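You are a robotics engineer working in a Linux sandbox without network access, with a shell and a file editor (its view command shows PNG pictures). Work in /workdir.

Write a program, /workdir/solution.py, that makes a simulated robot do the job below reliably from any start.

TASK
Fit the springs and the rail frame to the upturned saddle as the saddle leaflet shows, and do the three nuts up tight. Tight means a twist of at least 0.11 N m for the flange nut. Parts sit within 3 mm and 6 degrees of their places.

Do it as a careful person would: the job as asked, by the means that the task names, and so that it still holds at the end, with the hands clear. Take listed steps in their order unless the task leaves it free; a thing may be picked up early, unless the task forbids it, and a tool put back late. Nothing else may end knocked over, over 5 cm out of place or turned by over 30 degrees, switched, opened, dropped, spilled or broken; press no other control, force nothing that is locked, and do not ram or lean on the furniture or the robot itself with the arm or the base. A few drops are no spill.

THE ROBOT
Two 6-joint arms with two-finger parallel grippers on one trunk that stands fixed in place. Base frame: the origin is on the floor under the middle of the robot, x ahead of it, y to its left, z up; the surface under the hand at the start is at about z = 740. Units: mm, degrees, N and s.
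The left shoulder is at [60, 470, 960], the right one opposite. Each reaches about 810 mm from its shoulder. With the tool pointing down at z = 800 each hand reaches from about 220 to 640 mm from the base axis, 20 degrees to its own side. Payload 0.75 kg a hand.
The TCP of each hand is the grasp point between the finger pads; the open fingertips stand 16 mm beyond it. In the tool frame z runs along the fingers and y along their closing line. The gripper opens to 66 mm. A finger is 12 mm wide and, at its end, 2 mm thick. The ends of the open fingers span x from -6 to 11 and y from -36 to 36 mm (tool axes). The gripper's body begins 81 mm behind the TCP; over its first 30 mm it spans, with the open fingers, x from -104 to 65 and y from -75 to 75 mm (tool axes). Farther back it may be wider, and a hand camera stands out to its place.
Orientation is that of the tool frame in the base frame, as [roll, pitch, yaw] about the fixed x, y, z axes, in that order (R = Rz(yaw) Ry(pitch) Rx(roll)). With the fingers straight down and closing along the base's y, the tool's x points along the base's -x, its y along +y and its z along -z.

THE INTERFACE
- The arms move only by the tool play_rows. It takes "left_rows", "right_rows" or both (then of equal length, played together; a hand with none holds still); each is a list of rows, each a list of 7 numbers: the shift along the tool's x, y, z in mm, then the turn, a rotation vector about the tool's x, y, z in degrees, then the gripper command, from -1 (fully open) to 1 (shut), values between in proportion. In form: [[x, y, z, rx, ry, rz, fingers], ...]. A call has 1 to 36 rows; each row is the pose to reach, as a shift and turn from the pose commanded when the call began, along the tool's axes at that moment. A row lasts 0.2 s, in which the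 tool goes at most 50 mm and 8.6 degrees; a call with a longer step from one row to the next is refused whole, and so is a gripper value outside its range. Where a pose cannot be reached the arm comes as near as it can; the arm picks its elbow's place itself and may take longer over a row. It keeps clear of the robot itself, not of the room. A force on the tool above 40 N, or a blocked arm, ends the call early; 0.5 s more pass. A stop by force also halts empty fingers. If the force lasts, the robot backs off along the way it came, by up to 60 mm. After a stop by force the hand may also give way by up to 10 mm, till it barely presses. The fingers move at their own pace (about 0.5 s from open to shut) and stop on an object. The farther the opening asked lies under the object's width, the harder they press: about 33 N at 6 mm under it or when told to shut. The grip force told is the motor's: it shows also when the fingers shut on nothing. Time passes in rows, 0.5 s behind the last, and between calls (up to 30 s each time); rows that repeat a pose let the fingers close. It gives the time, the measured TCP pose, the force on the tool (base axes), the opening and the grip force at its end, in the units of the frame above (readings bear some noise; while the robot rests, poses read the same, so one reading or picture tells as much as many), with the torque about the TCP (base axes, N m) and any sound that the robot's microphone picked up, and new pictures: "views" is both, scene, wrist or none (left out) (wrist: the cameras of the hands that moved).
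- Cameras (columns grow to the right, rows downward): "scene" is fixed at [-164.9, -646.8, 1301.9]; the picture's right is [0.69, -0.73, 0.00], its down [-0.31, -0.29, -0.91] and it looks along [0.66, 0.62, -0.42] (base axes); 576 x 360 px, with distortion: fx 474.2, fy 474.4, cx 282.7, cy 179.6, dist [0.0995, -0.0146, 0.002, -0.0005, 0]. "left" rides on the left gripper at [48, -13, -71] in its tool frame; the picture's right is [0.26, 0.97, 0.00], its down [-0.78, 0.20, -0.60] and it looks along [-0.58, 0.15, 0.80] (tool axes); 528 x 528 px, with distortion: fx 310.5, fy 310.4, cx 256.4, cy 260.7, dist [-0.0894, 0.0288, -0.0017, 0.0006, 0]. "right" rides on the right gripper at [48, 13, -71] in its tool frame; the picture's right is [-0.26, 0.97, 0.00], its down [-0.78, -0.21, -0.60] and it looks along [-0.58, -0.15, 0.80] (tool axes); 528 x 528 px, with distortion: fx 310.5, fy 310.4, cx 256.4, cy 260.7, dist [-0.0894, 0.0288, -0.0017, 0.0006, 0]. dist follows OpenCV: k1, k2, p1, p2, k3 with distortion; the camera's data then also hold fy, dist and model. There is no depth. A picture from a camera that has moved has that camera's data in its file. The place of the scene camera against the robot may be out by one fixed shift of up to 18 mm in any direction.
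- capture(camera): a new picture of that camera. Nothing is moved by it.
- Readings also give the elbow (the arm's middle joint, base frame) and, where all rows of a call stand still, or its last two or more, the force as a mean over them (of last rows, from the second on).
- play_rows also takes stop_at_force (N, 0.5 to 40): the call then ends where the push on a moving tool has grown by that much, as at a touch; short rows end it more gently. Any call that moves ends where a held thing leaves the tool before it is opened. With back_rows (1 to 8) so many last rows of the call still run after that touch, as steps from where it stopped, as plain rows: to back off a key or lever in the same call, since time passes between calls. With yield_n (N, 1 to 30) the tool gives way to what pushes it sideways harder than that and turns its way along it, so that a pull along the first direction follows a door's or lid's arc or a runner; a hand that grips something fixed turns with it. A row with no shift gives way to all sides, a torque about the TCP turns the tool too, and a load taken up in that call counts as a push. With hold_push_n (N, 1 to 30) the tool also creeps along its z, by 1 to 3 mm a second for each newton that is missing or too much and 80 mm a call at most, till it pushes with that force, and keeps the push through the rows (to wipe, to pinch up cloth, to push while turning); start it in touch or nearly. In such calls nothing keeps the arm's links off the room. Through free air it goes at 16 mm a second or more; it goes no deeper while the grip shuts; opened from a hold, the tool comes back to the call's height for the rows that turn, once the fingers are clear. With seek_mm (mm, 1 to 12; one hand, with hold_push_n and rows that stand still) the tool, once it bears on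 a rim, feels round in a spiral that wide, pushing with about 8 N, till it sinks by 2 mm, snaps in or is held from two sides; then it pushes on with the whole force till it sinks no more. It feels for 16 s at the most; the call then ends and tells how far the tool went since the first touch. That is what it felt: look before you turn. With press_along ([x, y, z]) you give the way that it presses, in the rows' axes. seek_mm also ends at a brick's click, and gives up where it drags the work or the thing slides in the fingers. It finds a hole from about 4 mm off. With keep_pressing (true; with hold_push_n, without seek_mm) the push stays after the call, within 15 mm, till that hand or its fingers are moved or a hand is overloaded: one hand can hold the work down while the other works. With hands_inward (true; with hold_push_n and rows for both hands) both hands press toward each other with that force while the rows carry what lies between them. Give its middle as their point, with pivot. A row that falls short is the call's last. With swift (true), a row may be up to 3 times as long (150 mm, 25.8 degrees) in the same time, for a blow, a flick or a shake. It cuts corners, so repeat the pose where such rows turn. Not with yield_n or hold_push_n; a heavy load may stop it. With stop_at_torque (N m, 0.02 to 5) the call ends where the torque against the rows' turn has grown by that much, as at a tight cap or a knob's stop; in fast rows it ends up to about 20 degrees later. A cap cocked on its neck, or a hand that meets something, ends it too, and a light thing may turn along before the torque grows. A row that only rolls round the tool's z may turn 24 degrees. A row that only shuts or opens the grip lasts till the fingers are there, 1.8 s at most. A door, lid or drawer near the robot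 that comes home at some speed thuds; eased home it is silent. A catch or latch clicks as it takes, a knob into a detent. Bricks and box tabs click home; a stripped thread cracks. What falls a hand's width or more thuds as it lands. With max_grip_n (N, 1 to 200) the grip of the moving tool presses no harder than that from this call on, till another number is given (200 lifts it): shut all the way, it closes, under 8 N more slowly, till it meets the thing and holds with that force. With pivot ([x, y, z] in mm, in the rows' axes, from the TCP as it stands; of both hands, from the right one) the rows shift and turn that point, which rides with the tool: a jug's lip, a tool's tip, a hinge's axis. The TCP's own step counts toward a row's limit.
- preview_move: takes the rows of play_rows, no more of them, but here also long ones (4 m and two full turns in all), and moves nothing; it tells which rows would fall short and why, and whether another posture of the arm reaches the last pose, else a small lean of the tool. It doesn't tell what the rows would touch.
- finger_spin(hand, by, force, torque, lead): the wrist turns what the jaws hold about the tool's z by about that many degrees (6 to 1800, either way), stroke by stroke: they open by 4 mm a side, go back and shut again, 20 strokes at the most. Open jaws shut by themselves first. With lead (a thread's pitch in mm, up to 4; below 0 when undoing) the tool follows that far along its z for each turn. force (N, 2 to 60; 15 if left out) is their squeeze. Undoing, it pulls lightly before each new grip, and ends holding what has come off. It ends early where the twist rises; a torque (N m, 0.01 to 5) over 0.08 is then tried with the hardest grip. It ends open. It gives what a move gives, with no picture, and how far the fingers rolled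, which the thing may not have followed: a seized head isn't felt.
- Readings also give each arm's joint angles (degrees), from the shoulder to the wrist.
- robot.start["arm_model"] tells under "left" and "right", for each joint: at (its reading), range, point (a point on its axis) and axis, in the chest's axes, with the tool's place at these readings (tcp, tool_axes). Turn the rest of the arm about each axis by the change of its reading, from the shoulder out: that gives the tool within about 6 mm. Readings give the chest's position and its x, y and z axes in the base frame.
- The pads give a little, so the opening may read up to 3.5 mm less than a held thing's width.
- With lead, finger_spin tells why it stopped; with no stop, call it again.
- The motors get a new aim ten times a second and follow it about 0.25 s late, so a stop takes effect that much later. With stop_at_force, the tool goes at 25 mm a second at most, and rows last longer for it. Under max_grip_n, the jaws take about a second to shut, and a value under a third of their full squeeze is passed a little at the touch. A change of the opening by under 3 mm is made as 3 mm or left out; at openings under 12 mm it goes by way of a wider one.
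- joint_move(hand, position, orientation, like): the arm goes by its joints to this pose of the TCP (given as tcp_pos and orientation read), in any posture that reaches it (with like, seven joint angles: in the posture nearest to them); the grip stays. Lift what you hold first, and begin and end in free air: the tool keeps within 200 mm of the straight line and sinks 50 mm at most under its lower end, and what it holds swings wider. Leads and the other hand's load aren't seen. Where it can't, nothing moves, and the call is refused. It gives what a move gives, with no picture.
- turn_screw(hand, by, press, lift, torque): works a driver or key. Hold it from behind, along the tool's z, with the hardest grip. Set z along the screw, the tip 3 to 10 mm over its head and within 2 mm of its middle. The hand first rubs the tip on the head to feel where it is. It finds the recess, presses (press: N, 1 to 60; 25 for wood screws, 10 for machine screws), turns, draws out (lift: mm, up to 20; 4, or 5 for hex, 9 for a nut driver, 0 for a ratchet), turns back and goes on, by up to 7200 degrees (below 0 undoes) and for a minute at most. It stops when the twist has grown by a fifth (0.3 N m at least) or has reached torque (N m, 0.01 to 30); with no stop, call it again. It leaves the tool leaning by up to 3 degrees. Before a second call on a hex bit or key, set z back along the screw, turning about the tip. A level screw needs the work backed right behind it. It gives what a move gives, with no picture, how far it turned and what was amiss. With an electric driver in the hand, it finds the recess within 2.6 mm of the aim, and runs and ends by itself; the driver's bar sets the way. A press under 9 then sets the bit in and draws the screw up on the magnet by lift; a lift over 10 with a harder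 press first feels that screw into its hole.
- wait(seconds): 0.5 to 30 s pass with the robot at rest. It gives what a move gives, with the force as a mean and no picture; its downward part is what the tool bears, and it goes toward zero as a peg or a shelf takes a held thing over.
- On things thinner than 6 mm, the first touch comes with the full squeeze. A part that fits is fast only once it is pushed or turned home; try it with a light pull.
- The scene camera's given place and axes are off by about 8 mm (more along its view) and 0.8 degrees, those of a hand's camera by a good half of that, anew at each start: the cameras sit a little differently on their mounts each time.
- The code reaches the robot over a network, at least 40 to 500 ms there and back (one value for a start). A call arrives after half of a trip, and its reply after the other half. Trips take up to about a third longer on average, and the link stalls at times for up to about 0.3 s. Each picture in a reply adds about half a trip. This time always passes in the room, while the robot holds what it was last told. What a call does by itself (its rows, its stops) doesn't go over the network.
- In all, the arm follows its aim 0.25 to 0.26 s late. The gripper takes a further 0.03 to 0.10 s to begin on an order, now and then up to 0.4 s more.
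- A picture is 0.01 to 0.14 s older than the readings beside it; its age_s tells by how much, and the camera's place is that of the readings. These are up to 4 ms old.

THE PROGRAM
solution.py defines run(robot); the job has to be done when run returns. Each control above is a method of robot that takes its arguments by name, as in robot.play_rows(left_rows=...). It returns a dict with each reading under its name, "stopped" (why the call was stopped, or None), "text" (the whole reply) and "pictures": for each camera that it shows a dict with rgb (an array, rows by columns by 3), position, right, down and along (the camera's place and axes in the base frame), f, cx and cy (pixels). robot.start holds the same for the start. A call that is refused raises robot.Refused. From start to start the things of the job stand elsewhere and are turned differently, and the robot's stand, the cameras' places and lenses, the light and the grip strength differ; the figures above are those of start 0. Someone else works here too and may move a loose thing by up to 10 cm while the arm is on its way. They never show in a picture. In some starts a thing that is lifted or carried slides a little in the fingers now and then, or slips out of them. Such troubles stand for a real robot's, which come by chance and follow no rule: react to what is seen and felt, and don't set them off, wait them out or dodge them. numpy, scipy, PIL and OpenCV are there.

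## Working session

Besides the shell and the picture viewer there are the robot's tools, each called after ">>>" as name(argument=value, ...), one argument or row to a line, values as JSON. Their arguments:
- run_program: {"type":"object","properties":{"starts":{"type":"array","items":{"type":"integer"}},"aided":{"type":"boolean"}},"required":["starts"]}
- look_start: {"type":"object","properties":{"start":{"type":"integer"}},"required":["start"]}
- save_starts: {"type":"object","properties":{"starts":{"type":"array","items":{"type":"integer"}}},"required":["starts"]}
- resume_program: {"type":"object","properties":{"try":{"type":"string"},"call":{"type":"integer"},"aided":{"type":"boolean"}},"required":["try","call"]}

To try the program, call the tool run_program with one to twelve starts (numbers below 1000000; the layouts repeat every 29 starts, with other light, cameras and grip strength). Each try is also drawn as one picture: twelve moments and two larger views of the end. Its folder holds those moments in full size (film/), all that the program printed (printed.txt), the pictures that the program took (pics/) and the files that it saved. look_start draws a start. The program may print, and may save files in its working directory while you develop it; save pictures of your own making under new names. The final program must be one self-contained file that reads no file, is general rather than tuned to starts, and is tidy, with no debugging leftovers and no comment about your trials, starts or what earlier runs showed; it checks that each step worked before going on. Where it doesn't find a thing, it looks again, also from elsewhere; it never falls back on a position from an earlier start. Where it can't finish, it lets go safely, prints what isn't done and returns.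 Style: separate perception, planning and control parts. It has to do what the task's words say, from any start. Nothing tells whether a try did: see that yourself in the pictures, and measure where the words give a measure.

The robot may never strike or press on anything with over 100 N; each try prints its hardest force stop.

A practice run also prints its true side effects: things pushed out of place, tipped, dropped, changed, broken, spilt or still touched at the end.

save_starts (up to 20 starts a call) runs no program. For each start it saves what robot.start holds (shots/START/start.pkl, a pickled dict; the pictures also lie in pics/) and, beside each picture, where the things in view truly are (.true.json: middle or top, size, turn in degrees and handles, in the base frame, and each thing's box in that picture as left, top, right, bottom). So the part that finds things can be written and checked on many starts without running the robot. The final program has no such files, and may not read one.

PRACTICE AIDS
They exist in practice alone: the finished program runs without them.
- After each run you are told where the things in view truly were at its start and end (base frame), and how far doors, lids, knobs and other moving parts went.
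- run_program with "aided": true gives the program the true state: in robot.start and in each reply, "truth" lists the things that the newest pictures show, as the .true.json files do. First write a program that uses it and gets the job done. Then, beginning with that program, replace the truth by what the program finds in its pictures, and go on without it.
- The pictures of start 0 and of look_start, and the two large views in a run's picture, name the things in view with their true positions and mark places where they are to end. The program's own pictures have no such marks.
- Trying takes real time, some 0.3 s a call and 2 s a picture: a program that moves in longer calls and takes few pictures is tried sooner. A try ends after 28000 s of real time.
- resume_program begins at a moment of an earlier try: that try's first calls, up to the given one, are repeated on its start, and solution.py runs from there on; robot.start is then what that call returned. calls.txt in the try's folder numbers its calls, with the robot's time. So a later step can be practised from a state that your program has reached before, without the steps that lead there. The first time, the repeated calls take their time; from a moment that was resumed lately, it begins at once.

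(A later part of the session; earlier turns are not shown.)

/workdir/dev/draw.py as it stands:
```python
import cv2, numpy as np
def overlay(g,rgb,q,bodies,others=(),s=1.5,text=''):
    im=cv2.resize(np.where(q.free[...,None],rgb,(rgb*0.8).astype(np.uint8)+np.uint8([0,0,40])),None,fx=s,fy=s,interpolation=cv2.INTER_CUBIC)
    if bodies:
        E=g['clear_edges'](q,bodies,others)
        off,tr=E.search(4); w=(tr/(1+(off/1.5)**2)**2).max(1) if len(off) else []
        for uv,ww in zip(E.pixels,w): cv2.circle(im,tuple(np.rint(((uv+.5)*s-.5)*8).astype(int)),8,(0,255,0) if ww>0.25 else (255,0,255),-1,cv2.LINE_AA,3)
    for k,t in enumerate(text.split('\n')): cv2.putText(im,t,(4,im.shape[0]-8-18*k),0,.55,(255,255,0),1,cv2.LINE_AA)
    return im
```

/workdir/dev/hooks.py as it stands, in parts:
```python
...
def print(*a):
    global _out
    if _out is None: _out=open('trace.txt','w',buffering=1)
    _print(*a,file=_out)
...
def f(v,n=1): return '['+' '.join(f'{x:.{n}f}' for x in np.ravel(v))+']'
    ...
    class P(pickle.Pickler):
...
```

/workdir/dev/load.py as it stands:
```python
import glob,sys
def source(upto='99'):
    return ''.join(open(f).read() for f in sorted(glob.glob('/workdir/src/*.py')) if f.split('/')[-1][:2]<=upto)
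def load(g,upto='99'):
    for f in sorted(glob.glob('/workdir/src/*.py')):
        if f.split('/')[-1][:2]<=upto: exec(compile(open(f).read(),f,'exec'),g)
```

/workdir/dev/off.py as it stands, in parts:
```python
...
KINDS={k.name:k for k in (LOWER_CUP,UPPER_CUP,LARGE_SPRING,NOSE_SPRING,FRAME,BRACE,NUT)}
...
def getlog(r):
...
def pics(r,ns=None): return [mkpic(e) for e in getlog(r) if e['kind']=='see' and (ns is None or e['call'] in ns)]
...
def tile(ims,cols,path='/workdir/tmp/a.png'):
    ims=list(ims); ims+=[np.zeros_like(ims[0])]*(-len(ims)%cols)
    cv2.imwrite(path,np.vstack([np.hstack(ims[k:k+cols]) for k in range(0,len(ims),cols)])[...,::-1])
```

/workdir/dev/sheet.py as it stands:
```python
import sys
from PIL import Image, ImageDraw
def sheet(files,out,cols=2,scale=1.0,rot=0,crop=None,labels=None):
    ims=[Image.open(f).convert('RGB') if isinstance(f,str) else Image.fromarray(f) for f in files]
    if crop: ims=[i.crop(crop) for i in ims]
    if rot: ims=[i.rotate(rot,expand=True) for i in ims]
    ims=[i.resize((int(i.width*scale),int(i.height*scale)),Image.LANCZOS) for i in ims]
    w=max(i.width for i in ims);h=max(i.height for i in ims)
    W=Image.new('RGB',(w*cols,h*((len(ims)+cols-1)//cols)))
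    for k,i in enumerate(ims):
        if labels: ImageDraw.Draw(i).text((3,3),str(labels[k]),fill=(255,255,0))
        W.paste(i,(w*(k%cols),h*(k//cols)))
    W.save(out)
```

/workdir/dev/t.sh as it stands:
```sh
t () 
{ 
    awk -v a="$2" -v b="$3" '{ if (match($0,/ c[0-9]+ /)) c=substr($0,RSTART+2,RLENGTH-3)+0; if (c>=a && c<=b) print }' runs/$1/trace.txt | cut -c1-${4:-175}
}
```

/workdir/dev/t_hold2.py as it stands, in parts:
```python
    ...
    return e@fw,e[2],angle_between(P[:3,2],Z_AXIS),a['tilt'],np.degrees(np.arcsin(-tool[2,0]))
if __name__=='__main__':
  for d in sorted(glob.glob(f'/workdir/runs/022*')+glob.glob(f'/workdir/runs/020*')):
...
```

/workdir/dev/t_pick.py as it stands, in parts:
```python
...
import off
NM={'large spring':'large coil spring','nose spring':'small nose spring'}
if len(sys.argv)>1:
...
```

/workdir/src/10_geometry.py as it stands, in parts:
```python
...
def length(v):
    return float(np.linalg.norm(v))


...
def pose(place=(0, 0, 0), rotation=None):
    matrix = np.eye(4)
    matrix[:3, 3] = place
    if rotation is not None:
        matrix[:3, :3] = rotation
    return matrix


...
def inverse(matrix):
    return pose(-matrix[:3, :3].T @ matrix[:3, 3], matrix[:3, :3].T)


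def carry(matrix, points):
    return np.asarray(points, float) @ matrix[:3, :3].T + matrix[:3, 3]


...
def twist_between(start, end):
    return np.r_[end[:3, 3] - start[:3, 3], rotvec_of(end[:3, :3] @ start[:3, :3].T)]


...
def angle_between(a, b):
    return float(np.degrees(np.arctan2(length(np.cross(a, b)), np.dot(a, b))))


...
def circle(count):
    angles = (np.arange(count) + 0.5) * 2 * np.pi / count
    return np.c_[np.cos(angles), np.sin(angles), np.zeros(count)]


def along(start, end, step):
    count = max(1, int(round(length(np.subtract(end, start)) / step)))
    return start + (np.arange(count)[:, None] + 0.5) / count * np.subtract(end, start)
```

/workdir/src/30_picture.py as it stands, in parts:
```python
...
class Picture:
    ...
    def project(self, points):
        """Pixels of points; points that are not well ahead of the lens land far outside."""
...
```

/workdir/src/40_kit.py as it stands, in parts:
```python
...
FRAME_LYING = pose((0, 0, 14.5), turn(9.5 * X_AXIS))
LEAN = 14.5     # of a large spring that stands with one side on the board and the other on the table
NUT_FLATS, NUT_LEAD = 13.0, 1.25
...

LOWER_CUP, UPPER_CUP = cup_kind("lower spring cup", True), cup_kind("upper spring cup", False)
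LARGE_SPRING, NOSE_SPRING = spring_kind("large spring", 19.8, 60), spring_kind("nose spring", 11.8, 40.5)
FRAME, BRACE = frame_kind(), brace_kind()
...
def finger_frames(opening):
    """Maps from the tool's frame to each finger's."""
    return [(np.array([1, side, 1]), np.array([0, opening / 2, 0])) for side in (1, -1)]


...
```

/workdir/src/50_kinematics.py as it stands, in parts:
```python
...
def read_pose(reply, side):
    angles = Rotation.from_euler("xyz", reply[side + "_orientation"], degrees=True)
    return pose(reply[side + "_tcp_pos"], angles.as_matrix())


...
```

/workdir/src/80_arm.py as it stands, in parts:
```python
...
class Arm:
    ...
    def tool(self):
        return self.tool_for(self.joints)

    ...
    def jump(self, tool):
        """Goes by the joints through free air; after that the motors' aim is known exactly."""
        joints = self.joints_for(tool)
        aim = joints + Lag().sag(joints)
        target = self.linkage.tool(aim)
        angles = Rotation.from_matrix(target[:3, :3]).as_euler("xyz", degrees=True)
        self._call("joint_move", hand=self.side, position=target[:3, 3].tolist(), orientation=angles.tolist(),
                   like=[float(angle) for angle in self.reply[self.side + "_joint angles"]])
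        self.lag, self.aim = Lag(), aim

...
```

```bash
cd /workdir && cat dev/off.py dev/zv.py | head -90; python3 dev/zv.py 027_156:15,16 r=110 c=2
```

```text
import sys,time,pickle,json,glob; sys.path.insert(0,'/workdir/dev')
import load; load.load(globals(),'99')
from draw import overlay
from sheet import sheet
from hooks import f
np.set_printoptions(precision=2,suppress=True,linewidth=200)
KINDS={k.name:k for k in (LOWER_CUP,UPPER_CUP,LARGE_SPRING,NOSE_SPRING,FRAME,BRACE,NUT)}
def rundir(r): return sorted(glob.glob(f'/workdir/runs/{r}*'))[-1] if '_' not in r else '/workdir/runs/%s_start%s'%tuple(r.split('_'))
def getlog(r):
    d=rundir(r); fh=open(d+'/log.pkl','rb'); out=[]
    while True:
        try: out.append(pickle.load(fh))
        except Exception: break
    calls=[e['call'] for e in out if e['kind']=='call' and e['args'].get('views')]
    files=sorted(glob.glob(d+'/pics/*t.png'),key=lambda p:int(p.split('/')[-1].split('_')[0]))[-len(calls):]
    M=dict(zip(calls,files))
    for e in out: e['stem']=M.get(e['call'],'')[:-4]
    return out
def mkpic(e):
    stem=e['stem']
    d=json.load(open(stem+'.json')); d['rgb']=np.ascontiguousarray(cv2.imread(stem+'.png')[...,::-1]); q=Picture(d); q.rgb=d['rgb']; q.pose=e['pose']; q.wood=e['wood']; q.n=e['call']; q.side=e['side']
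    q.free=free_of_fingers(q,e['mount'],e['opening']); q.e=e; return q
def mkscene(e):
    S=Scene(); S.saddle.pose=e['saddle']
    for n,P,fitted in e['parts']:
        p=Part(KINDS[n],P); (S.fitted if fitted else S.loose).append(p)
        if fitted: p.place=inverse(S.saddle.pose)@P
    return S
def heldof(e): return [Part(KINDS[e['held']],e['pose']@inverse(e['mount'])@e['hold'])] if e['held'] else []
def pics(r,ns=None): return [mkpic(e) for e in getlog(r) if e['kind']=='see' and (ns is None or e['call'] in ns)]
def truth(k):
    T={}
    for fn in glob.glob(f'/workdir/shots/{k%29}/pics/*.true.json'):
        for t in json.load(open(fn))['things']: T[(t['name'],tuple(t['centre']))]=t
    B=[np.array(c) for n,c in T if n=='saddle board'][0]; B[2]=749
    return [(n,np.array(c)-B,t.get('yaw'),t.get('tilt')) for (n,c),t in T.items()]
def zoom(q,bodies,others,c,r,size=300,text=''):
    d=length(q.eye-c); u=q.project(np.array(c,float)); s=size/(2*310*r/d)
    M=np.array([[s,0,size/2-s*u[0]],[0,s,size/2-s*u[1]]]); im=cv2.warpAffine(q.rgb,M,(size,size),flags=cv2.INTER_CUBIC)
    if bodies:
        E=clear_edges(q,bodies,others); off,tr=E.search(4)
        for k in range(len(off)):
            w=tr[k]/(1+(off[k]/1.5)**2)**2; p=M@np.r_[E.pixels[k],1]
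            cv2.circle(im,tuple(np.rint(p*8).astype(int)),10,(0,255,0) if w.max()>.25 else (255,0,255),-1,cv2.LINE_AA,3)
            if tr[k,0]>0.3: cv2.line(im,tuple(np.rint(p*8).astype(int)),tuple(np.rint(M@np.r_[E.pixels[k]+off[k,0]*E.across[k],1]*8).astype(int)),(255,0,0),1,cv2.LINE_AA,3)
    cv2.putText(im,f'{q.n} d{d:.0f} {text}',(3,14),0,.45,(255,255,0),1,cv2.LINE_AA); return im
def tile(ims,cols,path='/workdir/tmp/a.png'):
    ims=list(ims); ims+=[np.zeros_like(ims[0])]*(-len(ims)%cols)
    cv2.imwrite(path,np.vstack([np.hstack(ims[k:k+cols]) for k in range(0,len(ims),cols)])[...,::-1])
# zv.py RUN:call,call ... [r=60] : zoom on the held part (or fingertips)
from off import *
ims=[]; r=55; cols=4; raw=False
for a in sys.argv[1:]:
    if a.startswith('r='): r=float(a[2:])
    elif a.startswith('c='): cols=int(a[2:])
    elif a=='raw': raw=True
    else:
        run,ns=a.split(':'); L=getlog(run)
        for e in [e for e in L if e['kind']=='see' and e['call'] in map(int,ns.split(','))]:
            q=mkpic(e); S=mkscene(e); fits=[x for x in L if x['kind']=='fit' and x['call']==e['call'] and x['name']]
            nxt=[x for x in L if x['kind']=='see' and x['call']>e['call'] and x['side']==e['side']]
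            H=heldof(e)
            if H and nxt and nxt[0]['held']: H=[Part(H[0].kind,e['pose']@inverse(e['mount'])@nxt[0]['hold'])]
            elif fits: H=[Part(KINDS[fits[-1]['name'][0]],fits[-1]['pose'])]
            c=carry(H[0].pose,(0,0,H[0].kind.height/3)) if H else carry(e['pose']@inverse(e['mount']),FINGERTIP)
            ims.append(zoom(q,[] if raw else H,S.bodies() if e['held'] else [],c,r,1200//cols,run))
tile(ims,cols)
```

View /workdir/tmp/a.png

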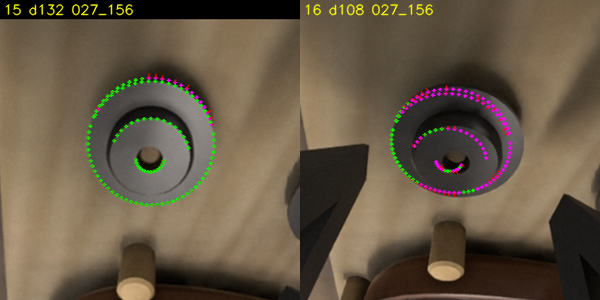

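```bash
cd /workdir/dev && cat > t_mounts.py <<'E'
from off import *
for d in sorted(glob.glob('/workdir/runs/02[37]_start*')):
    r=d.split('/')[-1].replace('start',''); L=getlog(r); out=r
    for side in ('left','right'):
        S=[e for e in L if e['kind']=='see' and e['side']==side]
        if S:
            m=S[-1]['mount']; out+=f' | {side[0]} '+f(twist_between(MOUNTS[side],m))
    print(out)
E
python3 t_mounts.py
```

```text
023_62 | l [-1.2 -2.8 -1.8 -0.2 -0.2 -0.6] | r [-0.2 -3.1 -3.8 0.2 -0.0 0.4]
023_64 | l [-1.5 3.4 1.8 -0.2 0.2 -0.2] | r [2.3 -2.6 -2.8 0.2 0.0 0.0]
023_65 | l [3.6 -0.3 -2.9 -0.2 0.1 -0.3] | r [-2.2 1.8 4.5 -0.0 -0.0 -0.0]
023_70 | l [-4.7 4.7 -1.5 -0.4 -0.3 -0.2] | r [-0.4 -3.9 -3.8 -0.8 0.3 0.1]
023_75 | l [3.5 4.9 -1.8 -0.0 -0.4 0.0] | r [2.7 -1.3 2.3 0.3 -0.3 0.1]
023_76 | l [1.6 -3.6 -2.3 -0.1 0.0 0.3] | r [-4.2 -0.2 1.9 0.1 -0.2 -0.2]
023_79 | l [-4.1 1.7 -1.8 0.3 0.1 -0.3] | r [4.3 -0.9 -5.4 0.3 -0.3 -0.0]
023_81 | l [-5.4 -2.7 -0.2 -0.5 -0.4 -0.1] | r [1.9 -1.5 7.1 -0.1 -0.2 0.1]
023_82 | l [0.5 0.4 -5.5 -0.5 -0.4 -0.8] | r [-2.5 2.0 -0.5 0.0 0.0 0.3]
023_83 | l [2.5 2.4 2.0 -0.4 -0.3 -0.2] | r [0.5 1.9 0.0 -0.1 -0.2 -0.4]
023_85 | l [-1.2 -4.5 4.3 0.2 -0.8 -0.3] | r [0.0 -3.0 0.2 0.1 0.1 0.1]
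023_86 | l [2.3 1.8 -2.2 0.5 0.3 -0.5] | r [-1.8 -0.1 1.3 0.3 0.4 0.2]
027_148 | l [2.8 1.4 6.2 0.2 -0.2 -0.5] | r [-0.2 1.5 -1.9 0.1 0.2 -0.3]
027_153 | l [3.9 6.4 -2.6 -0.2 -0.0 -0.3] | r [1.8 4.5 -0.3 0.3 -0.1 0.4]
027_154 | l [8.0 -1.6 -7.1 -0.0 0.3 -0.3] | r [5.1 0.6 1.9 -0.1 -0.2 0.3]
027_156 | l [-4.3 3.3 7.2 0.3 -0.0 1.0] | r [-0.5 -1.8 2.1 0.0 0.2 0.0]
027_158 | l [5.8 -1.6 -10.4 -0.1 0.0 0.1] | r [4.9 -2.4 -3.2 0.1 0.1 0.3]
027_159 | l [-1.4 6.1 8.3 0.2 -0.2 -0.2] | r [4.7 -2.7 -1.3 -0.0 -0.3 0.3]
027_160 | l [-3.2 -2.3 4.3 -0.2 0.3 -0.4] | r [-0.8 1.6 1.1 0.3 0.1 -0.1]
027_164 | l [-4.0 4.7 7.0 -0.5 -0.4 -0.1] | r [6.5 1.4 -0.4 0.0 0.3 -0.3]
027_165 | l [-3.7 -0.7 8.1 -0.0 0.2 0.4] | r [-0.1 1.0 -8.4 0.1 -0.2 -0.4]
027_166 | l [1.5 -0.4 1.1 -0.0 -0.3 -0.3] | r [3.8 3.0 -7.1 -0.2 -0.0 -0.2]
027_170 | l [9.0 -0.1 -8.8 -0.1 -0.0 0.3] | r [-2.5 0.6 2.2 -0.0 -0.6 0.3]
027_171 | l [-1.7 0.0 3.8 -0.5 -0.5 0.3] | r [3.8 -1.1 -0.2 -0.1 -0.2 0.1]
```

```bash
cd /workdir/dev && cat > t_fing.py <<'E'
from off import *
def fingers(q,mount,opening,size=600):
    p=copy.copy(q); p.pose=mount; im=cv2.resize(q.rgb[264:],None,fx=size/528,fy=size/528,interpolation=cv2.INTER_CUBIC); s=size/528
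    im=np.clip((im/255.)**0.6*255,0,255).astype(np.uint8)
    for mirror,shift in finger_frames(opening):
        for a,b in (FINGER_RIDGES+shift)*mirror:
            for u in p.project(along(a,b,2)): cv2.circle(im,tuple(np.rint(((u-(0,264))*s+(s-1)/2)*8).astype(int)),8,(0,255,0),-1,cv2.LINE_AA,3)
    return im
if __name__=='__main__':
    ims=[]
    for a in sys.argv[1:]:
        r,ns=a.split(':')
        for q in pics(r,list(map(int,ns.split(',')))):
            im=fingers(q,q.e['mount'],q.e['opening']); cv2.putText(im,f'{r} {q.n} {q.side} {q.e["opening"]}',(3,14),0,.5,(255,255,0),1,cv2.LINE_AA); ims.append(im)
    tile(ims,2)
E
python3 t_fing.py 027_156:4,15,16 027_154:171,172,176
```

```text
(no output)
```

View /workdir/tmp/a.png

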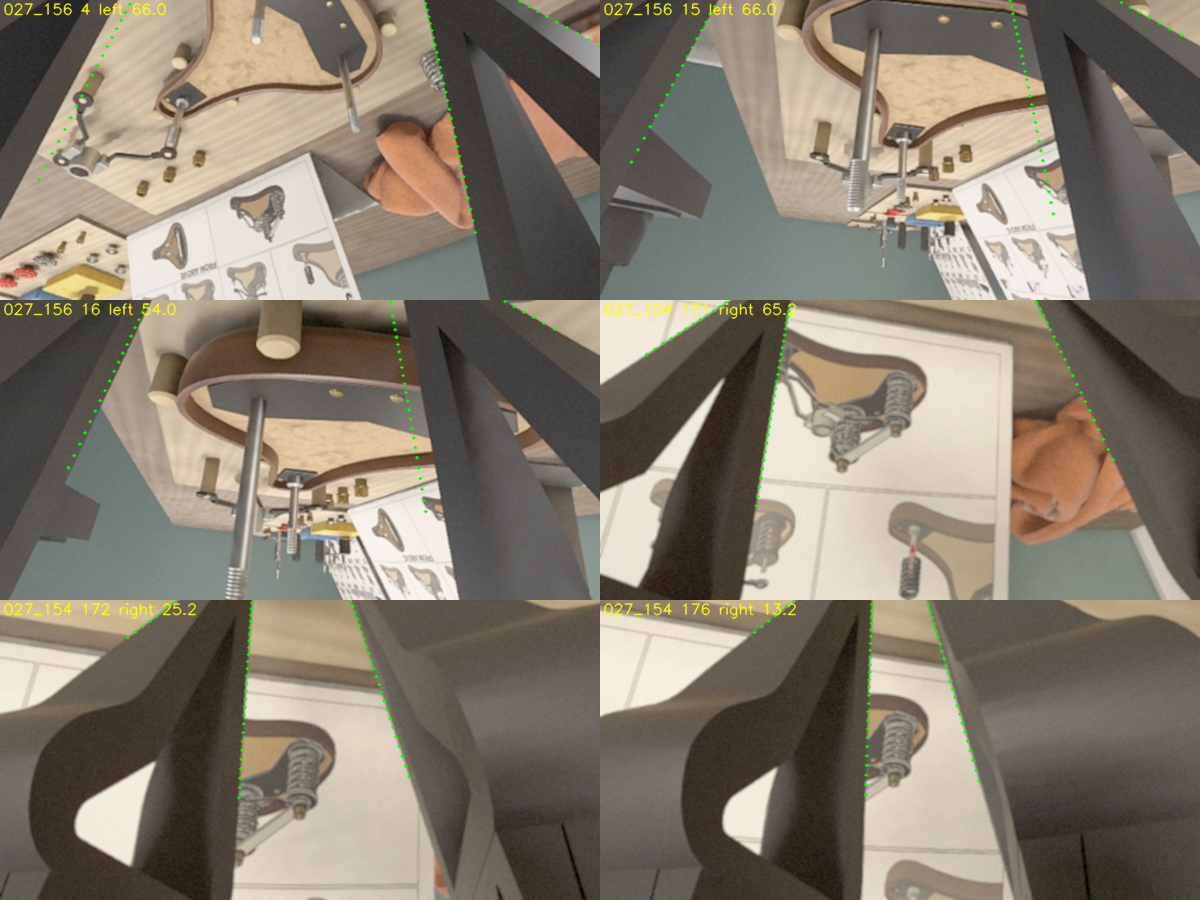

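```bash
cd /workdir/dev && cat > t_mounts.py <<'E'
from off import *
for d in sorted(glob.glob('/workdir/runs/02[37]_start*')):
    r=d.split('/')[-1].replace('start',''); L=getlog(r); out=r
    for side in ('left','right'):
        S=[e for e in L if e['kind']=='see' and e['side']==side]
        if S:
            e=S[0]; rep=[x for x in L if x['kind']=='call' and x['call']==e['call']][0]['reply']; j=json.load(open(e['stem']+'.json'))
            cam=pose(j['position'],np.array([j['right'],j['down'],j['along']]).T); g=inverse(read_pose(rep,side))@cam
            out+=f' | {side[0]} given '+f(twist_between(MOUNTS[side],g))+' fit '+f(twist_between(MOUNTS[side],S[-1]['mount'])[:3])
    print(out)
E
python3 t_mounts.py
```

```text
023_62 | l given [0.3 -0.1 -0.3 -0.0 -0.0 -0.2] fit [-1.2 -2.8 -1.8] | r given [-0.5 0.8 0.3 0.0 0.0 -0.1] fit [-0.2 -3.1 -3.8]
023_64 | l given [-0.2 0.0 -0.5 0.1 0.1 -0.0] fit [-1.5 3.4 1.8] | r given [0.5 -0.3 0.3 -0.1 -0.0 -0.1] fit [2.3 -2.6 -2.8]
023_65 | l given [0.3 -0.2 -0.7 0.0 -0.0 -0.2] fit [3.6 -0.3 -2.9] | r given [-0.4 1.0 0.8 -0.1 0.0 -0.1] fit [-2.2 1.8 4.5]
023_70 | l given [-0.5 -0.3 -0.3 0.1 0.0 0.0] fit [-4.7 4.7 -1.5] | r given [0.4 -0.5 0.2 -0.0 0.0 0.1] fit [-0.4 -3.9 -3.8]
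023_75 | l given [-0.4 0.4 -0.5 -0.0 -0.1 0.1] fit [3.5 4.9 -1.8] | r given [-0.1 -0.8 0.4 0.1 0.0 0.0] fit [2.7 -1.3 2.3]
023_76 | l given [-0.4 0.8 -0.6 -0.0 0.0 -0.0] fit [1.6 -3.6 -2.3] | r given [-0.5 -1.3 0.6 0.0 -0.1 -0.0] fit [-4.2 -0.2 1.9]
023_79 | l given [-0.4 0.3 -0.3 -0.0 -0.0 0.0] fit [-4.1 1.7 -1.8] | r given [-0.5 -0.6 0.4 -0.1 -0.0 0.0] fit [4.3 -0.9 -5.4]
023_81 | l given [-0.1 1.0 -0.5 0.0 0.0 0.1] fit [-5.4 -2.7 -0.2] | r given [-0.9 -0.7 0.3 -0.0 -0.1 0.0] fit [1.9 -1.5 7.1]
023_82 | l given [0.2 0.0 -0.7 -0.1 0.0 -0.0] fit [0.5 0.4 -5.5] | r given [0.0 1.1 0.5 0.0 -0.0 0.0] fit [-2.5 2.0 -0.5]
023_83 | l given [0.5 -0.2 -0.7 0.0 0.0 -0.1] fit [2.5 2.4 2.0] | r given [-0.4 0.9 0.3 -0.1 0.1 -0.0] fit [0.5 1.9 0.0]
023_85 | l given [0.4 0.6 -0.5 0.0 -0.0 -0.1] fit [-1.2 -4.5 4.3] | r given [-1.2 -0.1 0.4 0.0 0.0 -0.1] fit [0.0 -3.0 0.2]
023_86 | l given [0.2 0.2 -0.1 -0.1 0.0 -0.0] fit [2.3 1.8 -2.2] | r given [-1.0 0.7 0.4 0.1 -0.0 -0.1] fit [-1.8 -0.1 1.3]
027_148 | l given [0.3 -0.7 -0.7 -0.0 -0.1 -0.0] fit [2.8 1.4 6.2] | r given [0.1 1.0 0.5 0.1 -0.1 0.0] fit [-0.2 1.5 -1.9]
027_153 | l given [0.1 -0.4 -0.7 0.0 -0.0 -0.0] fit [3.9 6.4 -2.6] | r given [0.3 0.8 0.5 0.1 0.1 -0.0] fit [1.8 4.5 -0.3]
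027_154 | l given [-0.2 -0.3 -0.5 -0.1 0.0 -0.1] fit [8.0 -1.6 -7.1] | r given [0.7 0.7 0.7 -0.1 -0.1 0.0] fit [5.1 0.6 1.9]
027_156 | l given [-0.1 0.5 -0.4 0.0 0.1 -0.0] fit [-4.3 3.3 7.2] | r given [-0.9 -0.2 0.6 -0.1 0.0 0.0] fit [-0.5 -1.8 2.1]
027_158 | l given [-1.9 0.7 1.8 -0.0 0.1 0.0] fit [5.8 -1.6 -10.4] | r given [-0.5 -1.2 0.4 -0.0 -0.0 0.0] fit [4.9 -2.4 -3.2]
027_159 | l given [0.6 -0.7 -0.8 -0.1 -0.0 -0.0] fit [-1.4 6.1 8.3] | r given [-0.0 1.2 0.5 -0.0 -0.1 0.0] fit [4.7 -2.7 -1.3]
027_160 | l given [0.3 0.5 -0.6 0.0 0.1 0.0] fit [-3.2 -2.3 4.3] | r given [-1.2 -0.3 0.8 -0.0 -0.0 -0.0] fit [-0.8 1.6 1.1]
027_164 | l given [0.1 -0.3 -0.6 0.1 0.1 -0.1] fit [-4.0 4.7 7.0] | r given [-0.1 1.2 0.5 -0.0 0.0 -0.1] fit [6.5 1.4 -0.4]
027_165 | l given [-0.3 -0.5 -0.6 -0.0 -0.1 0.0] fit [-3.7 -0.7 8.1] | r given [0.7 0.1 0.3 -0.0 -0.0 0.0] fit [-0.1 1.0 -8.4]
027_166 | l given [-0.3 -0.6 -0.5 -0.1 -0.1 -0.0] fit [1.5 -0.4 1.1] | r given [0.8 -0.0 0.6 0.1 -0.1 0.1] fit [3.8 3.0 -7.1]
027_170 | l given [-2.6 0.9 3.0 -0.1 -0.0 -0.1] fit [9.0 -0.1 -8.8] | r given [-0.8 -0.7 0.4 0.1 -0.0 0.0] fit [-2.5 0.6 2.2]
027_171 | l given [0.2 -0.1 -0.7 0.0 0.0 0.0] fit [-1.7 0.0 3.8] | r given [-0.7 0.9 0.8 -0.0 -0.1 -0.0] fit [3.8 -1.1 -0.2]
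```

```bash
cd /workdir && source dev/t.sh; t 027_start154 152 165 150 | grep -v "see#"; python3 dev/zv.py 027_154:157,165,176,179 r=22 c=4; cp tmp/a.png tmp/b.png; python3 dev/zv.py 027_154:157,165,176,179 raw r=22 c=4; python3 -c "
import cv2,numpy as np; cv2.imwrite('tmp/a.png',np.vstack([cv2.imread('tmp/b.png'),cv2.imread('tmp/a.png')]))"
```

```text
  l c152 t523 rt1337 tip [-24.2 80.2 93.3] err [-0.0 0.0 0.2 0.0 0.0 0.1] q [-57 -25 35 23 68 -63] F [-5 8 -2] tw -0.03 op 15.2
  set_opening 28.0 c153 t525 rt1348 -> 28.2 gf 0.1
  l c154 t527 rt1354 tip [-25.5 80.6 121.9] err [-0.9 -0.2 -4.4 0.1 0.2 -0.3] q [-57 -27 33 22 72 -61] F [4 -6 -2] tw -0.03 op 28.2
    fit(find_on_saddle) #154 share 0.88 n 64 d [0.2 -0.1 1.1 0.1 -0.1 0.1] at [-24.7 80.2 93.3] tilt [-0.1 -0.0]
  ON SADDLE cross brace [0.2 -0.1 1.1 0.1 -0.1 0.1]
STEP fit flange nut on the far stud c154 t527 rt1354
  l c155 t533 rt1361 tip [-180.8 473.3 243.5] err [0.6 -0.6 -0.9 0.0 0.3 -0.2] q [-20 -96 108 0 79 -19] F [1 0 -1] tw 0.01 op 28.2
PLAN flange nut right cost 1.0+0.7 pitch 25->25 yaw -28->46 from [75.6 -239.0 8.0] to [35.1 81.0 104.9]
  r c156 t537 rt1368 tip [73.7 -238.9 69.1] err [-1.8 0.0 0.3 -0.1 0.3 -0.0] q [24 -47 82 -29 44 69] F [-6 -2 -1] tw 0.04 op 66.0
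    fit(pin_down) #156 share 0.71 n 67 d [-1.0 0.6 1.6 0.9 0.4 -0.6] at [74.6 -238.4 9.6] tilt [0.4 -0.9]
    fit(_resight) #156 share 0.63 n 67 d [0.0 -0.0 0.0 0.0 0.0 0.1] at [75.6 -239.2 8.0] tilt [-0.0 0.0]
    fit(_resight) #156 share 0.65 n 48 d [1.0 -0.7 0.0 -0.0 -0.0 -0.0] at [81.2 -243.5 0.0] tilt [-0.0 0.0]
  r c157 t540 rt1374 tip [76.1 -238.8 25.4] err [0.4 0.4 1.4 0.1 -0.3 0.1] q [24 -42 82 -33 38 75] F [-3 0 -1] tw 0.07 op 25.0
    fit(pin_down) #157 share 0.71 n 66 d [-0.4 0.2 0.5 0.3 -0.0 -0.2] at [75.2 -239.0 8.5] tilt [-0.0 -0.3]
    fit(_resight) #157 share 0.67 n 66 d [-0.0 -0.0 0.0 0.0 -0.0 -0.4] at [75.7 -239.5 8.0] tilt [0.0 0.0]
    fit(_resight) #157 share 0.61 n 44 d [0.6 -1.7 0.0 0.0 -0.0 -0.4] at [83.8 -247.1 0.0] tilt [0.0 0.0]
  r c158 t543 rt1379 tip [76.4 -238.1 14.5] err [0.7 1.2 0.6 0.2 -0.1 0.0] q [24 -40 82 -33 38 76] F [-2 -0 -1] tw 0.07 op 25.0
  set_opening 0 c159 t544 rt1389 -> 13.2 gf 21.1
  r c160 t547 rt1402 tip [75.7 -238.7 44.7] err [-0.6 0.3 -0.0 0.1 0.0 -0.1] q [23 -44 82 -30 41 73] F [-4 -1 -2] tw -0.00 op 13.2
    fit(_find_in_hand) #160 share 0.95 n 33 d [0.0 -0.3 0.6 0.3 0.5 0.0] at [75.3 -239.2 38.4] tilt [0.5 -0.4]
    fit(_find_in_hand) #160 share 0.95 n 33 d [-0.2 -0.1 0.8 0.8 1.1 -0.1] at [75.0 -239.0 38.6] tilt [1.2 -0.8]
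    IN HAND hold [0.3 -0.2 0.2 0.1 0.6 -0.2]
  r c161 t552 rt1416 tip [35.1 82.0 137.4] err [0.2 0.3 0.5 0.2 -0.1 -0.0] q [45 -32 39 1 57 -2] F [7 7 2] tw -0.05 op 13.2
  _thread [7.3]
  _align [11.8, 0.7]
  r c162 t555 rt1422 tip [34.9 81.5 121.9] err [-0.8 -0.3 -1.0 -0.1 0.3 0.0] q [45 -31 40 1 55 -2] F [-5 -5 -2] tw 0.02 op 13.2
    fit(_find_in_hand) #162 share 0.69 n 33 d [0.2 0.1 0.0 -1.1 1.0 0.0] at [35.2 82.1 115.4] tilt [0.8 0.9]
    fit(_find_in_hand) #162 share 0.80 n 36 d [1.3 0.8 -2.5 -7.7 7.4 0.0] at [36.3 82.9 112.9] tilt [7.2 7.4]
    IN HAND True hold [0.4 -0.2 0.4 0.2 1.8 -0.2] miss [-0.0 -1.0 -10.5 0.9 -0.8 -0.0]
  r c163 t557 rt1427 tip [35.7 81.9 122.1] err [0.1 0.1 0.3 -0.0 -0.1 -0.0] q [45 -31 40 0 55 -2] F [-1 -0 -1] tw -0.04 op 13.2
    fit(_find_in_hand) #163 share 0.65 n 33 d [0.2 0.0 0.1 -0.8 0.7 0.0] at [35.6 81.8 115.6] tilt [0.8 1.1]
    fit(_find_in_hand) #163 share 0.79 n 36 d [1.1 0.7 -2.2 -7.1 6.9 0.0] at [36.6 82.4 113.3] tilt [6.9 7.4]
    IN HAND True hold [0.4 -0.5 3.1 0.2 10.7 -0.3] miss [-1.4 -1.2 -8.4 7.4 -6.9 -0.1]
  r c164 t560 rt1436 tip [33.5 80.7 122.7] err [-0.1 0.7 -2.5 -0.0 -0.1 -0.0] q [45 -38 57 1 35 -2] F [7 7 -2] tw -0.03 op 13.2
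    fit(_find_in_hand) #164 share 0.90 n 36 d [0.2 0.0 -0.2 -0.1 -0.1 -0.0] at [36.1 82.5 113.5] tilt [-0.2 0.1]
    fit(_find_in_hand) #164 share 0.91 n 35 d [0.7 0.4 -0.4 0.2 -0.7 0.1] at [36.6 82.8 113.2] tilt [-0.8 -0.2]
    IN HAND True hold [0.3 -0.6 3.3 0.3 10.7 -0.3] miss [-1.1 -1.3 -8.6 0.1 0.2 0.0]
  r c165 t562 rt1441 tip [32.8 80.1 123.2] err [-0.4 0.0 -2.1 -0.2 0.0 0.0] q [45 -38 58 1 35 -2] F [5 5 -2] tw -0.04 op 13.2
    fit(_find_in_hand) #165 share 0.88 n 36 d [0.3 0.2 -0.1 0.1 -0.3 0.0] at [35.3 81.9 114.3] tilt [-0.2 0.1]
    fit(_find_in_hand) #165 share 0.90 n 35 d [1.0 0.7 -0.5 0.5 -1.3 0.4] at [36.0 82.4 114.0] tilt [-1.3 -0.3]
    IN HAND True hold [0.2 -0.6 3.5 0.4 10.5 -0.4] miss [-0.4 -0.7 -9.4 0.1 0.2 -0.1]
  _dip [11.1]
```

View /workdir/tmp/a.png

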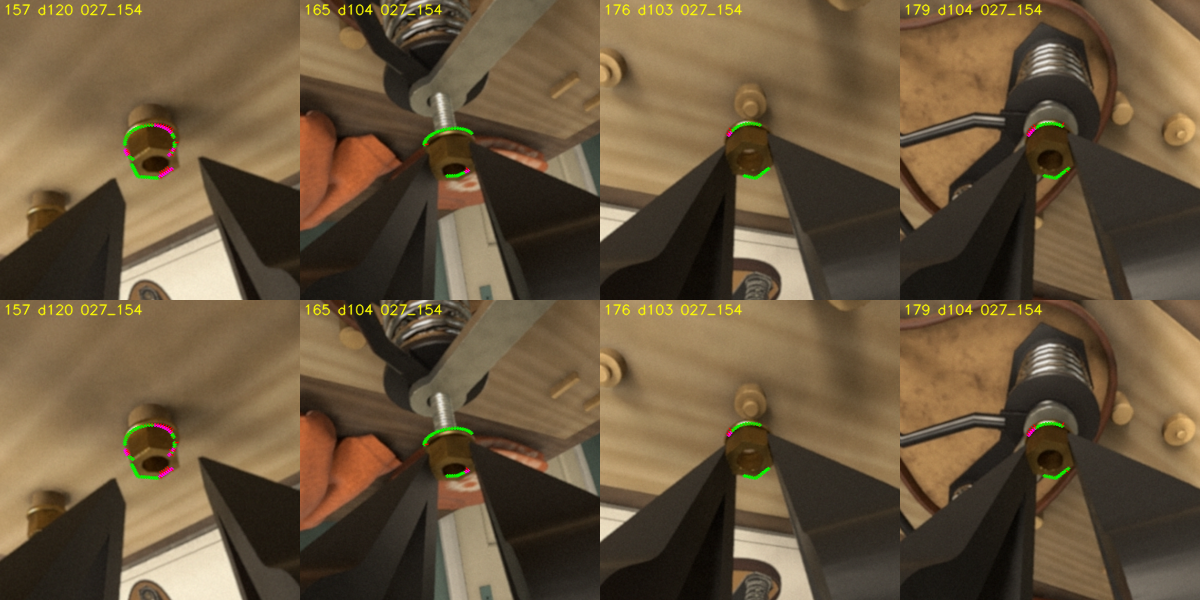

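```bash
cd /workdir/dev && cat > t_slide.py <<'E'
from off import *
NAMES={'lower spring cup':'spring cup','upper spring cup':'spring cup','large spring':'large coil spring','nose spring':'small nose spring'}
def board_centre(r): 
    k=int(r.split('_')[1]); 
    for fn in glob.glob(f'/workdir/shots/{k%29}/pics/*.true.json'):
        for t in json.load(open(fn))['things']:
            if t['name']=='saddle board': return np.r_[t['centre'][:2],749]
if __name__=='__main__':
  L=getlog('027_154'); print([e['reply']['truth'][0] for e in L if e['kind']=='call' and e['call']==176])
  for d in sorted(glob.glob('/workdir/runs/02[237]_start*')):
    r=d.split('/')[-1].replace('start',''); L=getlog(r); B=board_centre(r)
    R={e['call']:e['reply'] for e in L if e['kind']=='call'}; first=None; prev=None
    for e in L:
        if e['kind']!='see': continue
        if not e['held']:
            if first is None or prev is None or prev['side']==e['side']: first=None
            continue
        if e['held'] in('large spring','nose spring'): continue
        K=KINDS[e['held']]; tool=e['pose']@inverse(e['mount']); P=tool@e['hold']; mid=carry(P,(0,0,K.height/2 if K is not FRAME else 0))
        T=[t for t in R[e['call']].get('truth') or [] if t['name']==NAMES.get(e['held'],e['held'])]
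        if not T: continue
        t=min(T,key=lambda t:length(np.array(t['centre'])-B-mid)); c=np.array(t['centre'])-B
        if length(c-mid)>25: continue
        loc=carry(inverse(tool),c)
        if first is None: first=(carry(e['hold'],(0,0,K.height/2 if K is not FRAME else 0)),loc); last=loc; 
        if K is not FRAME and length(loc-last)>2.2 or (K is not FRAME and prev is not None and length(loc-first[0])>3.3 and first[1] is loc):
            print(r,e['call'],e['held'],'moved',f(loc-last),'from grip',f(loc-first[0]),'gravity',f(-tool[2,:3]),'tilt',t.get('tilt'),'believed tilt %.0f'%angle_between(P[:3,2],Z_AXIS))
        last=loc; prev=e
E
python3 t_slide.py
```

```text
[{'name': 'spring cup', 'centre': [514.0, -10.0, 776.0], 'size': [42.0, 42.0, 9.0], 'yaw': -110.0, 'tilt': 0, 'foot_top_z': [772.0, 781.0]}]
022_3 362 cross brace moved [0.0 0.0 0.0] from grip [-12.1 -7.5 -0.7] gravity [-0.1 -0.0 1.0] tilt 0 believed tilt 1
022_3 364 cross brace moved [22.1 -9.5 2.0] from grip [10.0 -17.0 1.2] gravity [-0.1 -0.0 1.0] tilt 0 believed tilt 0
022_3 378 flange nut moved [0.0 0.0 0.0] from grip [20.1 7.3 -1.0] gravity [0.0 0.0 1.0] tilt 1 believed tilt 0
022_3 389 flange nut moved [0.0 0.0 0.0] from grip [-14.3 -7.3 0.9] gravity [0.1 0.0 1.0] tilt 0 believed tilt 0
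022_3 391 flange nut moved [13.4 -12.5 -0.6] from grip [-0.9 -19.8 0.3] gravity [0.1 0.0 1.0] tilt 0 believed tilt 0
022_3 403 flange nut moved [0.0 0.0 0.0] from grip [17.6 13.6 -9.6] gravity [0.5 0.0 0.9] tilt 1 believed tilt 0
022_3 405 flange nut moved [-0.9 -13.6 -0.5] from grip [16.8 -0.0 -10.1] gravity [0.5 0.0 0.9] tilt 0 believed tilt 0
022_3 417 flange nut moved [0.0 0.0 0.0] from grip [22.3 1.2 -2.2] gravity [0.1 0.0 1.0] tilt 1 believed tilt 0
022_45 39 lower spring cup moved [0.8 0.2 2.2] from grip [1.3 0.0 2.5] gravity [0.2 -0.0 1.0] tilt 2 believed tilt 0
022_45 236 cross brace moved [1.5 0.4 -1.6] from grip [0.5 -0.7 -1.5] gravity [0.6 -0.0 0.8] tilt 1 believed tilt 1
022_45 269 flange nut moved [0.0 -0.1 3.0] from grip [1.3 -0.4 2.6] gravity [0.0 0.0 1.0] tilt 3 believed tilt 0
022_60 148 cross brace moved [1.7 1.4 -1.3] from grip [0.8 0.4 -1.6] gravity [0.4 0.0 0.9] tilt 1 believed tilt 0
023_70 167 flange nut moved [-1.7 -1.6 -1.4] from grip [-0.3 -0.9 -1.5] gravity [0.2 0.0 1.0] tilt 1 believed tilt 0
023_75 138 cross brace moved [0.2 1.3 2.0] from grip [-0.0 0.2 2.7] gravity [-0.0 0.0 1.0] tilt 0 believed tilt 0
023_76 165 flange nut moved [0.4 0.3 2.8] from grip [1.7 -0.2 2.2] gravity [0.2 -0.0 1.0] tilt 2 believed tilt 0
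023_85 196 cross brace moved [-0.1 0.5 -2.7] from grip [-0.8 -0.1 -1.6] gravity [0.6 -0.0 0.8] tilt 1 believed tilt 0
023_85 214 flange nut moved [0.3 -0.8 2.4] from grip [0.2 -0.0 1.9] gravity [0.2 0.0 1.0] tilt 0 believed tilt 0
023_86 182 cross brace moved [-0.2 1.5 -1.8] from grip [-0.1 -0.3 -0.7] gravity [0.4 -0.0 0.9] tilt 1 believed tilt 0
027_148 229 cross brace moved [-0.2 -0.3 2.7] from grip [-0.4 -0.6 3.2] gravity [-0.1 -0.0 1.0] tilt 0 believed tilt 0
027_153 172 flange nut moved [2.5 2.1 -1.3] from grip [0.8 1.7 -0.4] gravity [0.2 -0.0 1.0] tilt 0 believed tilt 0
027_164 202 flange nut moved [0.5 1.7 1.3] from grip [1.4 0.9 1.1] gravity [0.4 -0.0 0.9] tilt 2 believed tilt 0
027_164 225 flange nut moved [-0.5 -1.2 2.2] from grip [0.2 -0.2 1.3] gravity [0.2 0.0 1.0] tilt 1 believed tilt 0
027_170 176 upper spring cup moved [0.0 0.0 0.0] from grip [2.7 -0.0 -2.3] gravity [-0.0 0.0 1.0] tilt 178 believed tilt 2
027_171 135 cross brace moved [2.2 0.6 -1.3] from grip [1.2 -0.0 -1.0] gravity [0.4 0.0 0.9] tilt 1 believed tilt 0
```

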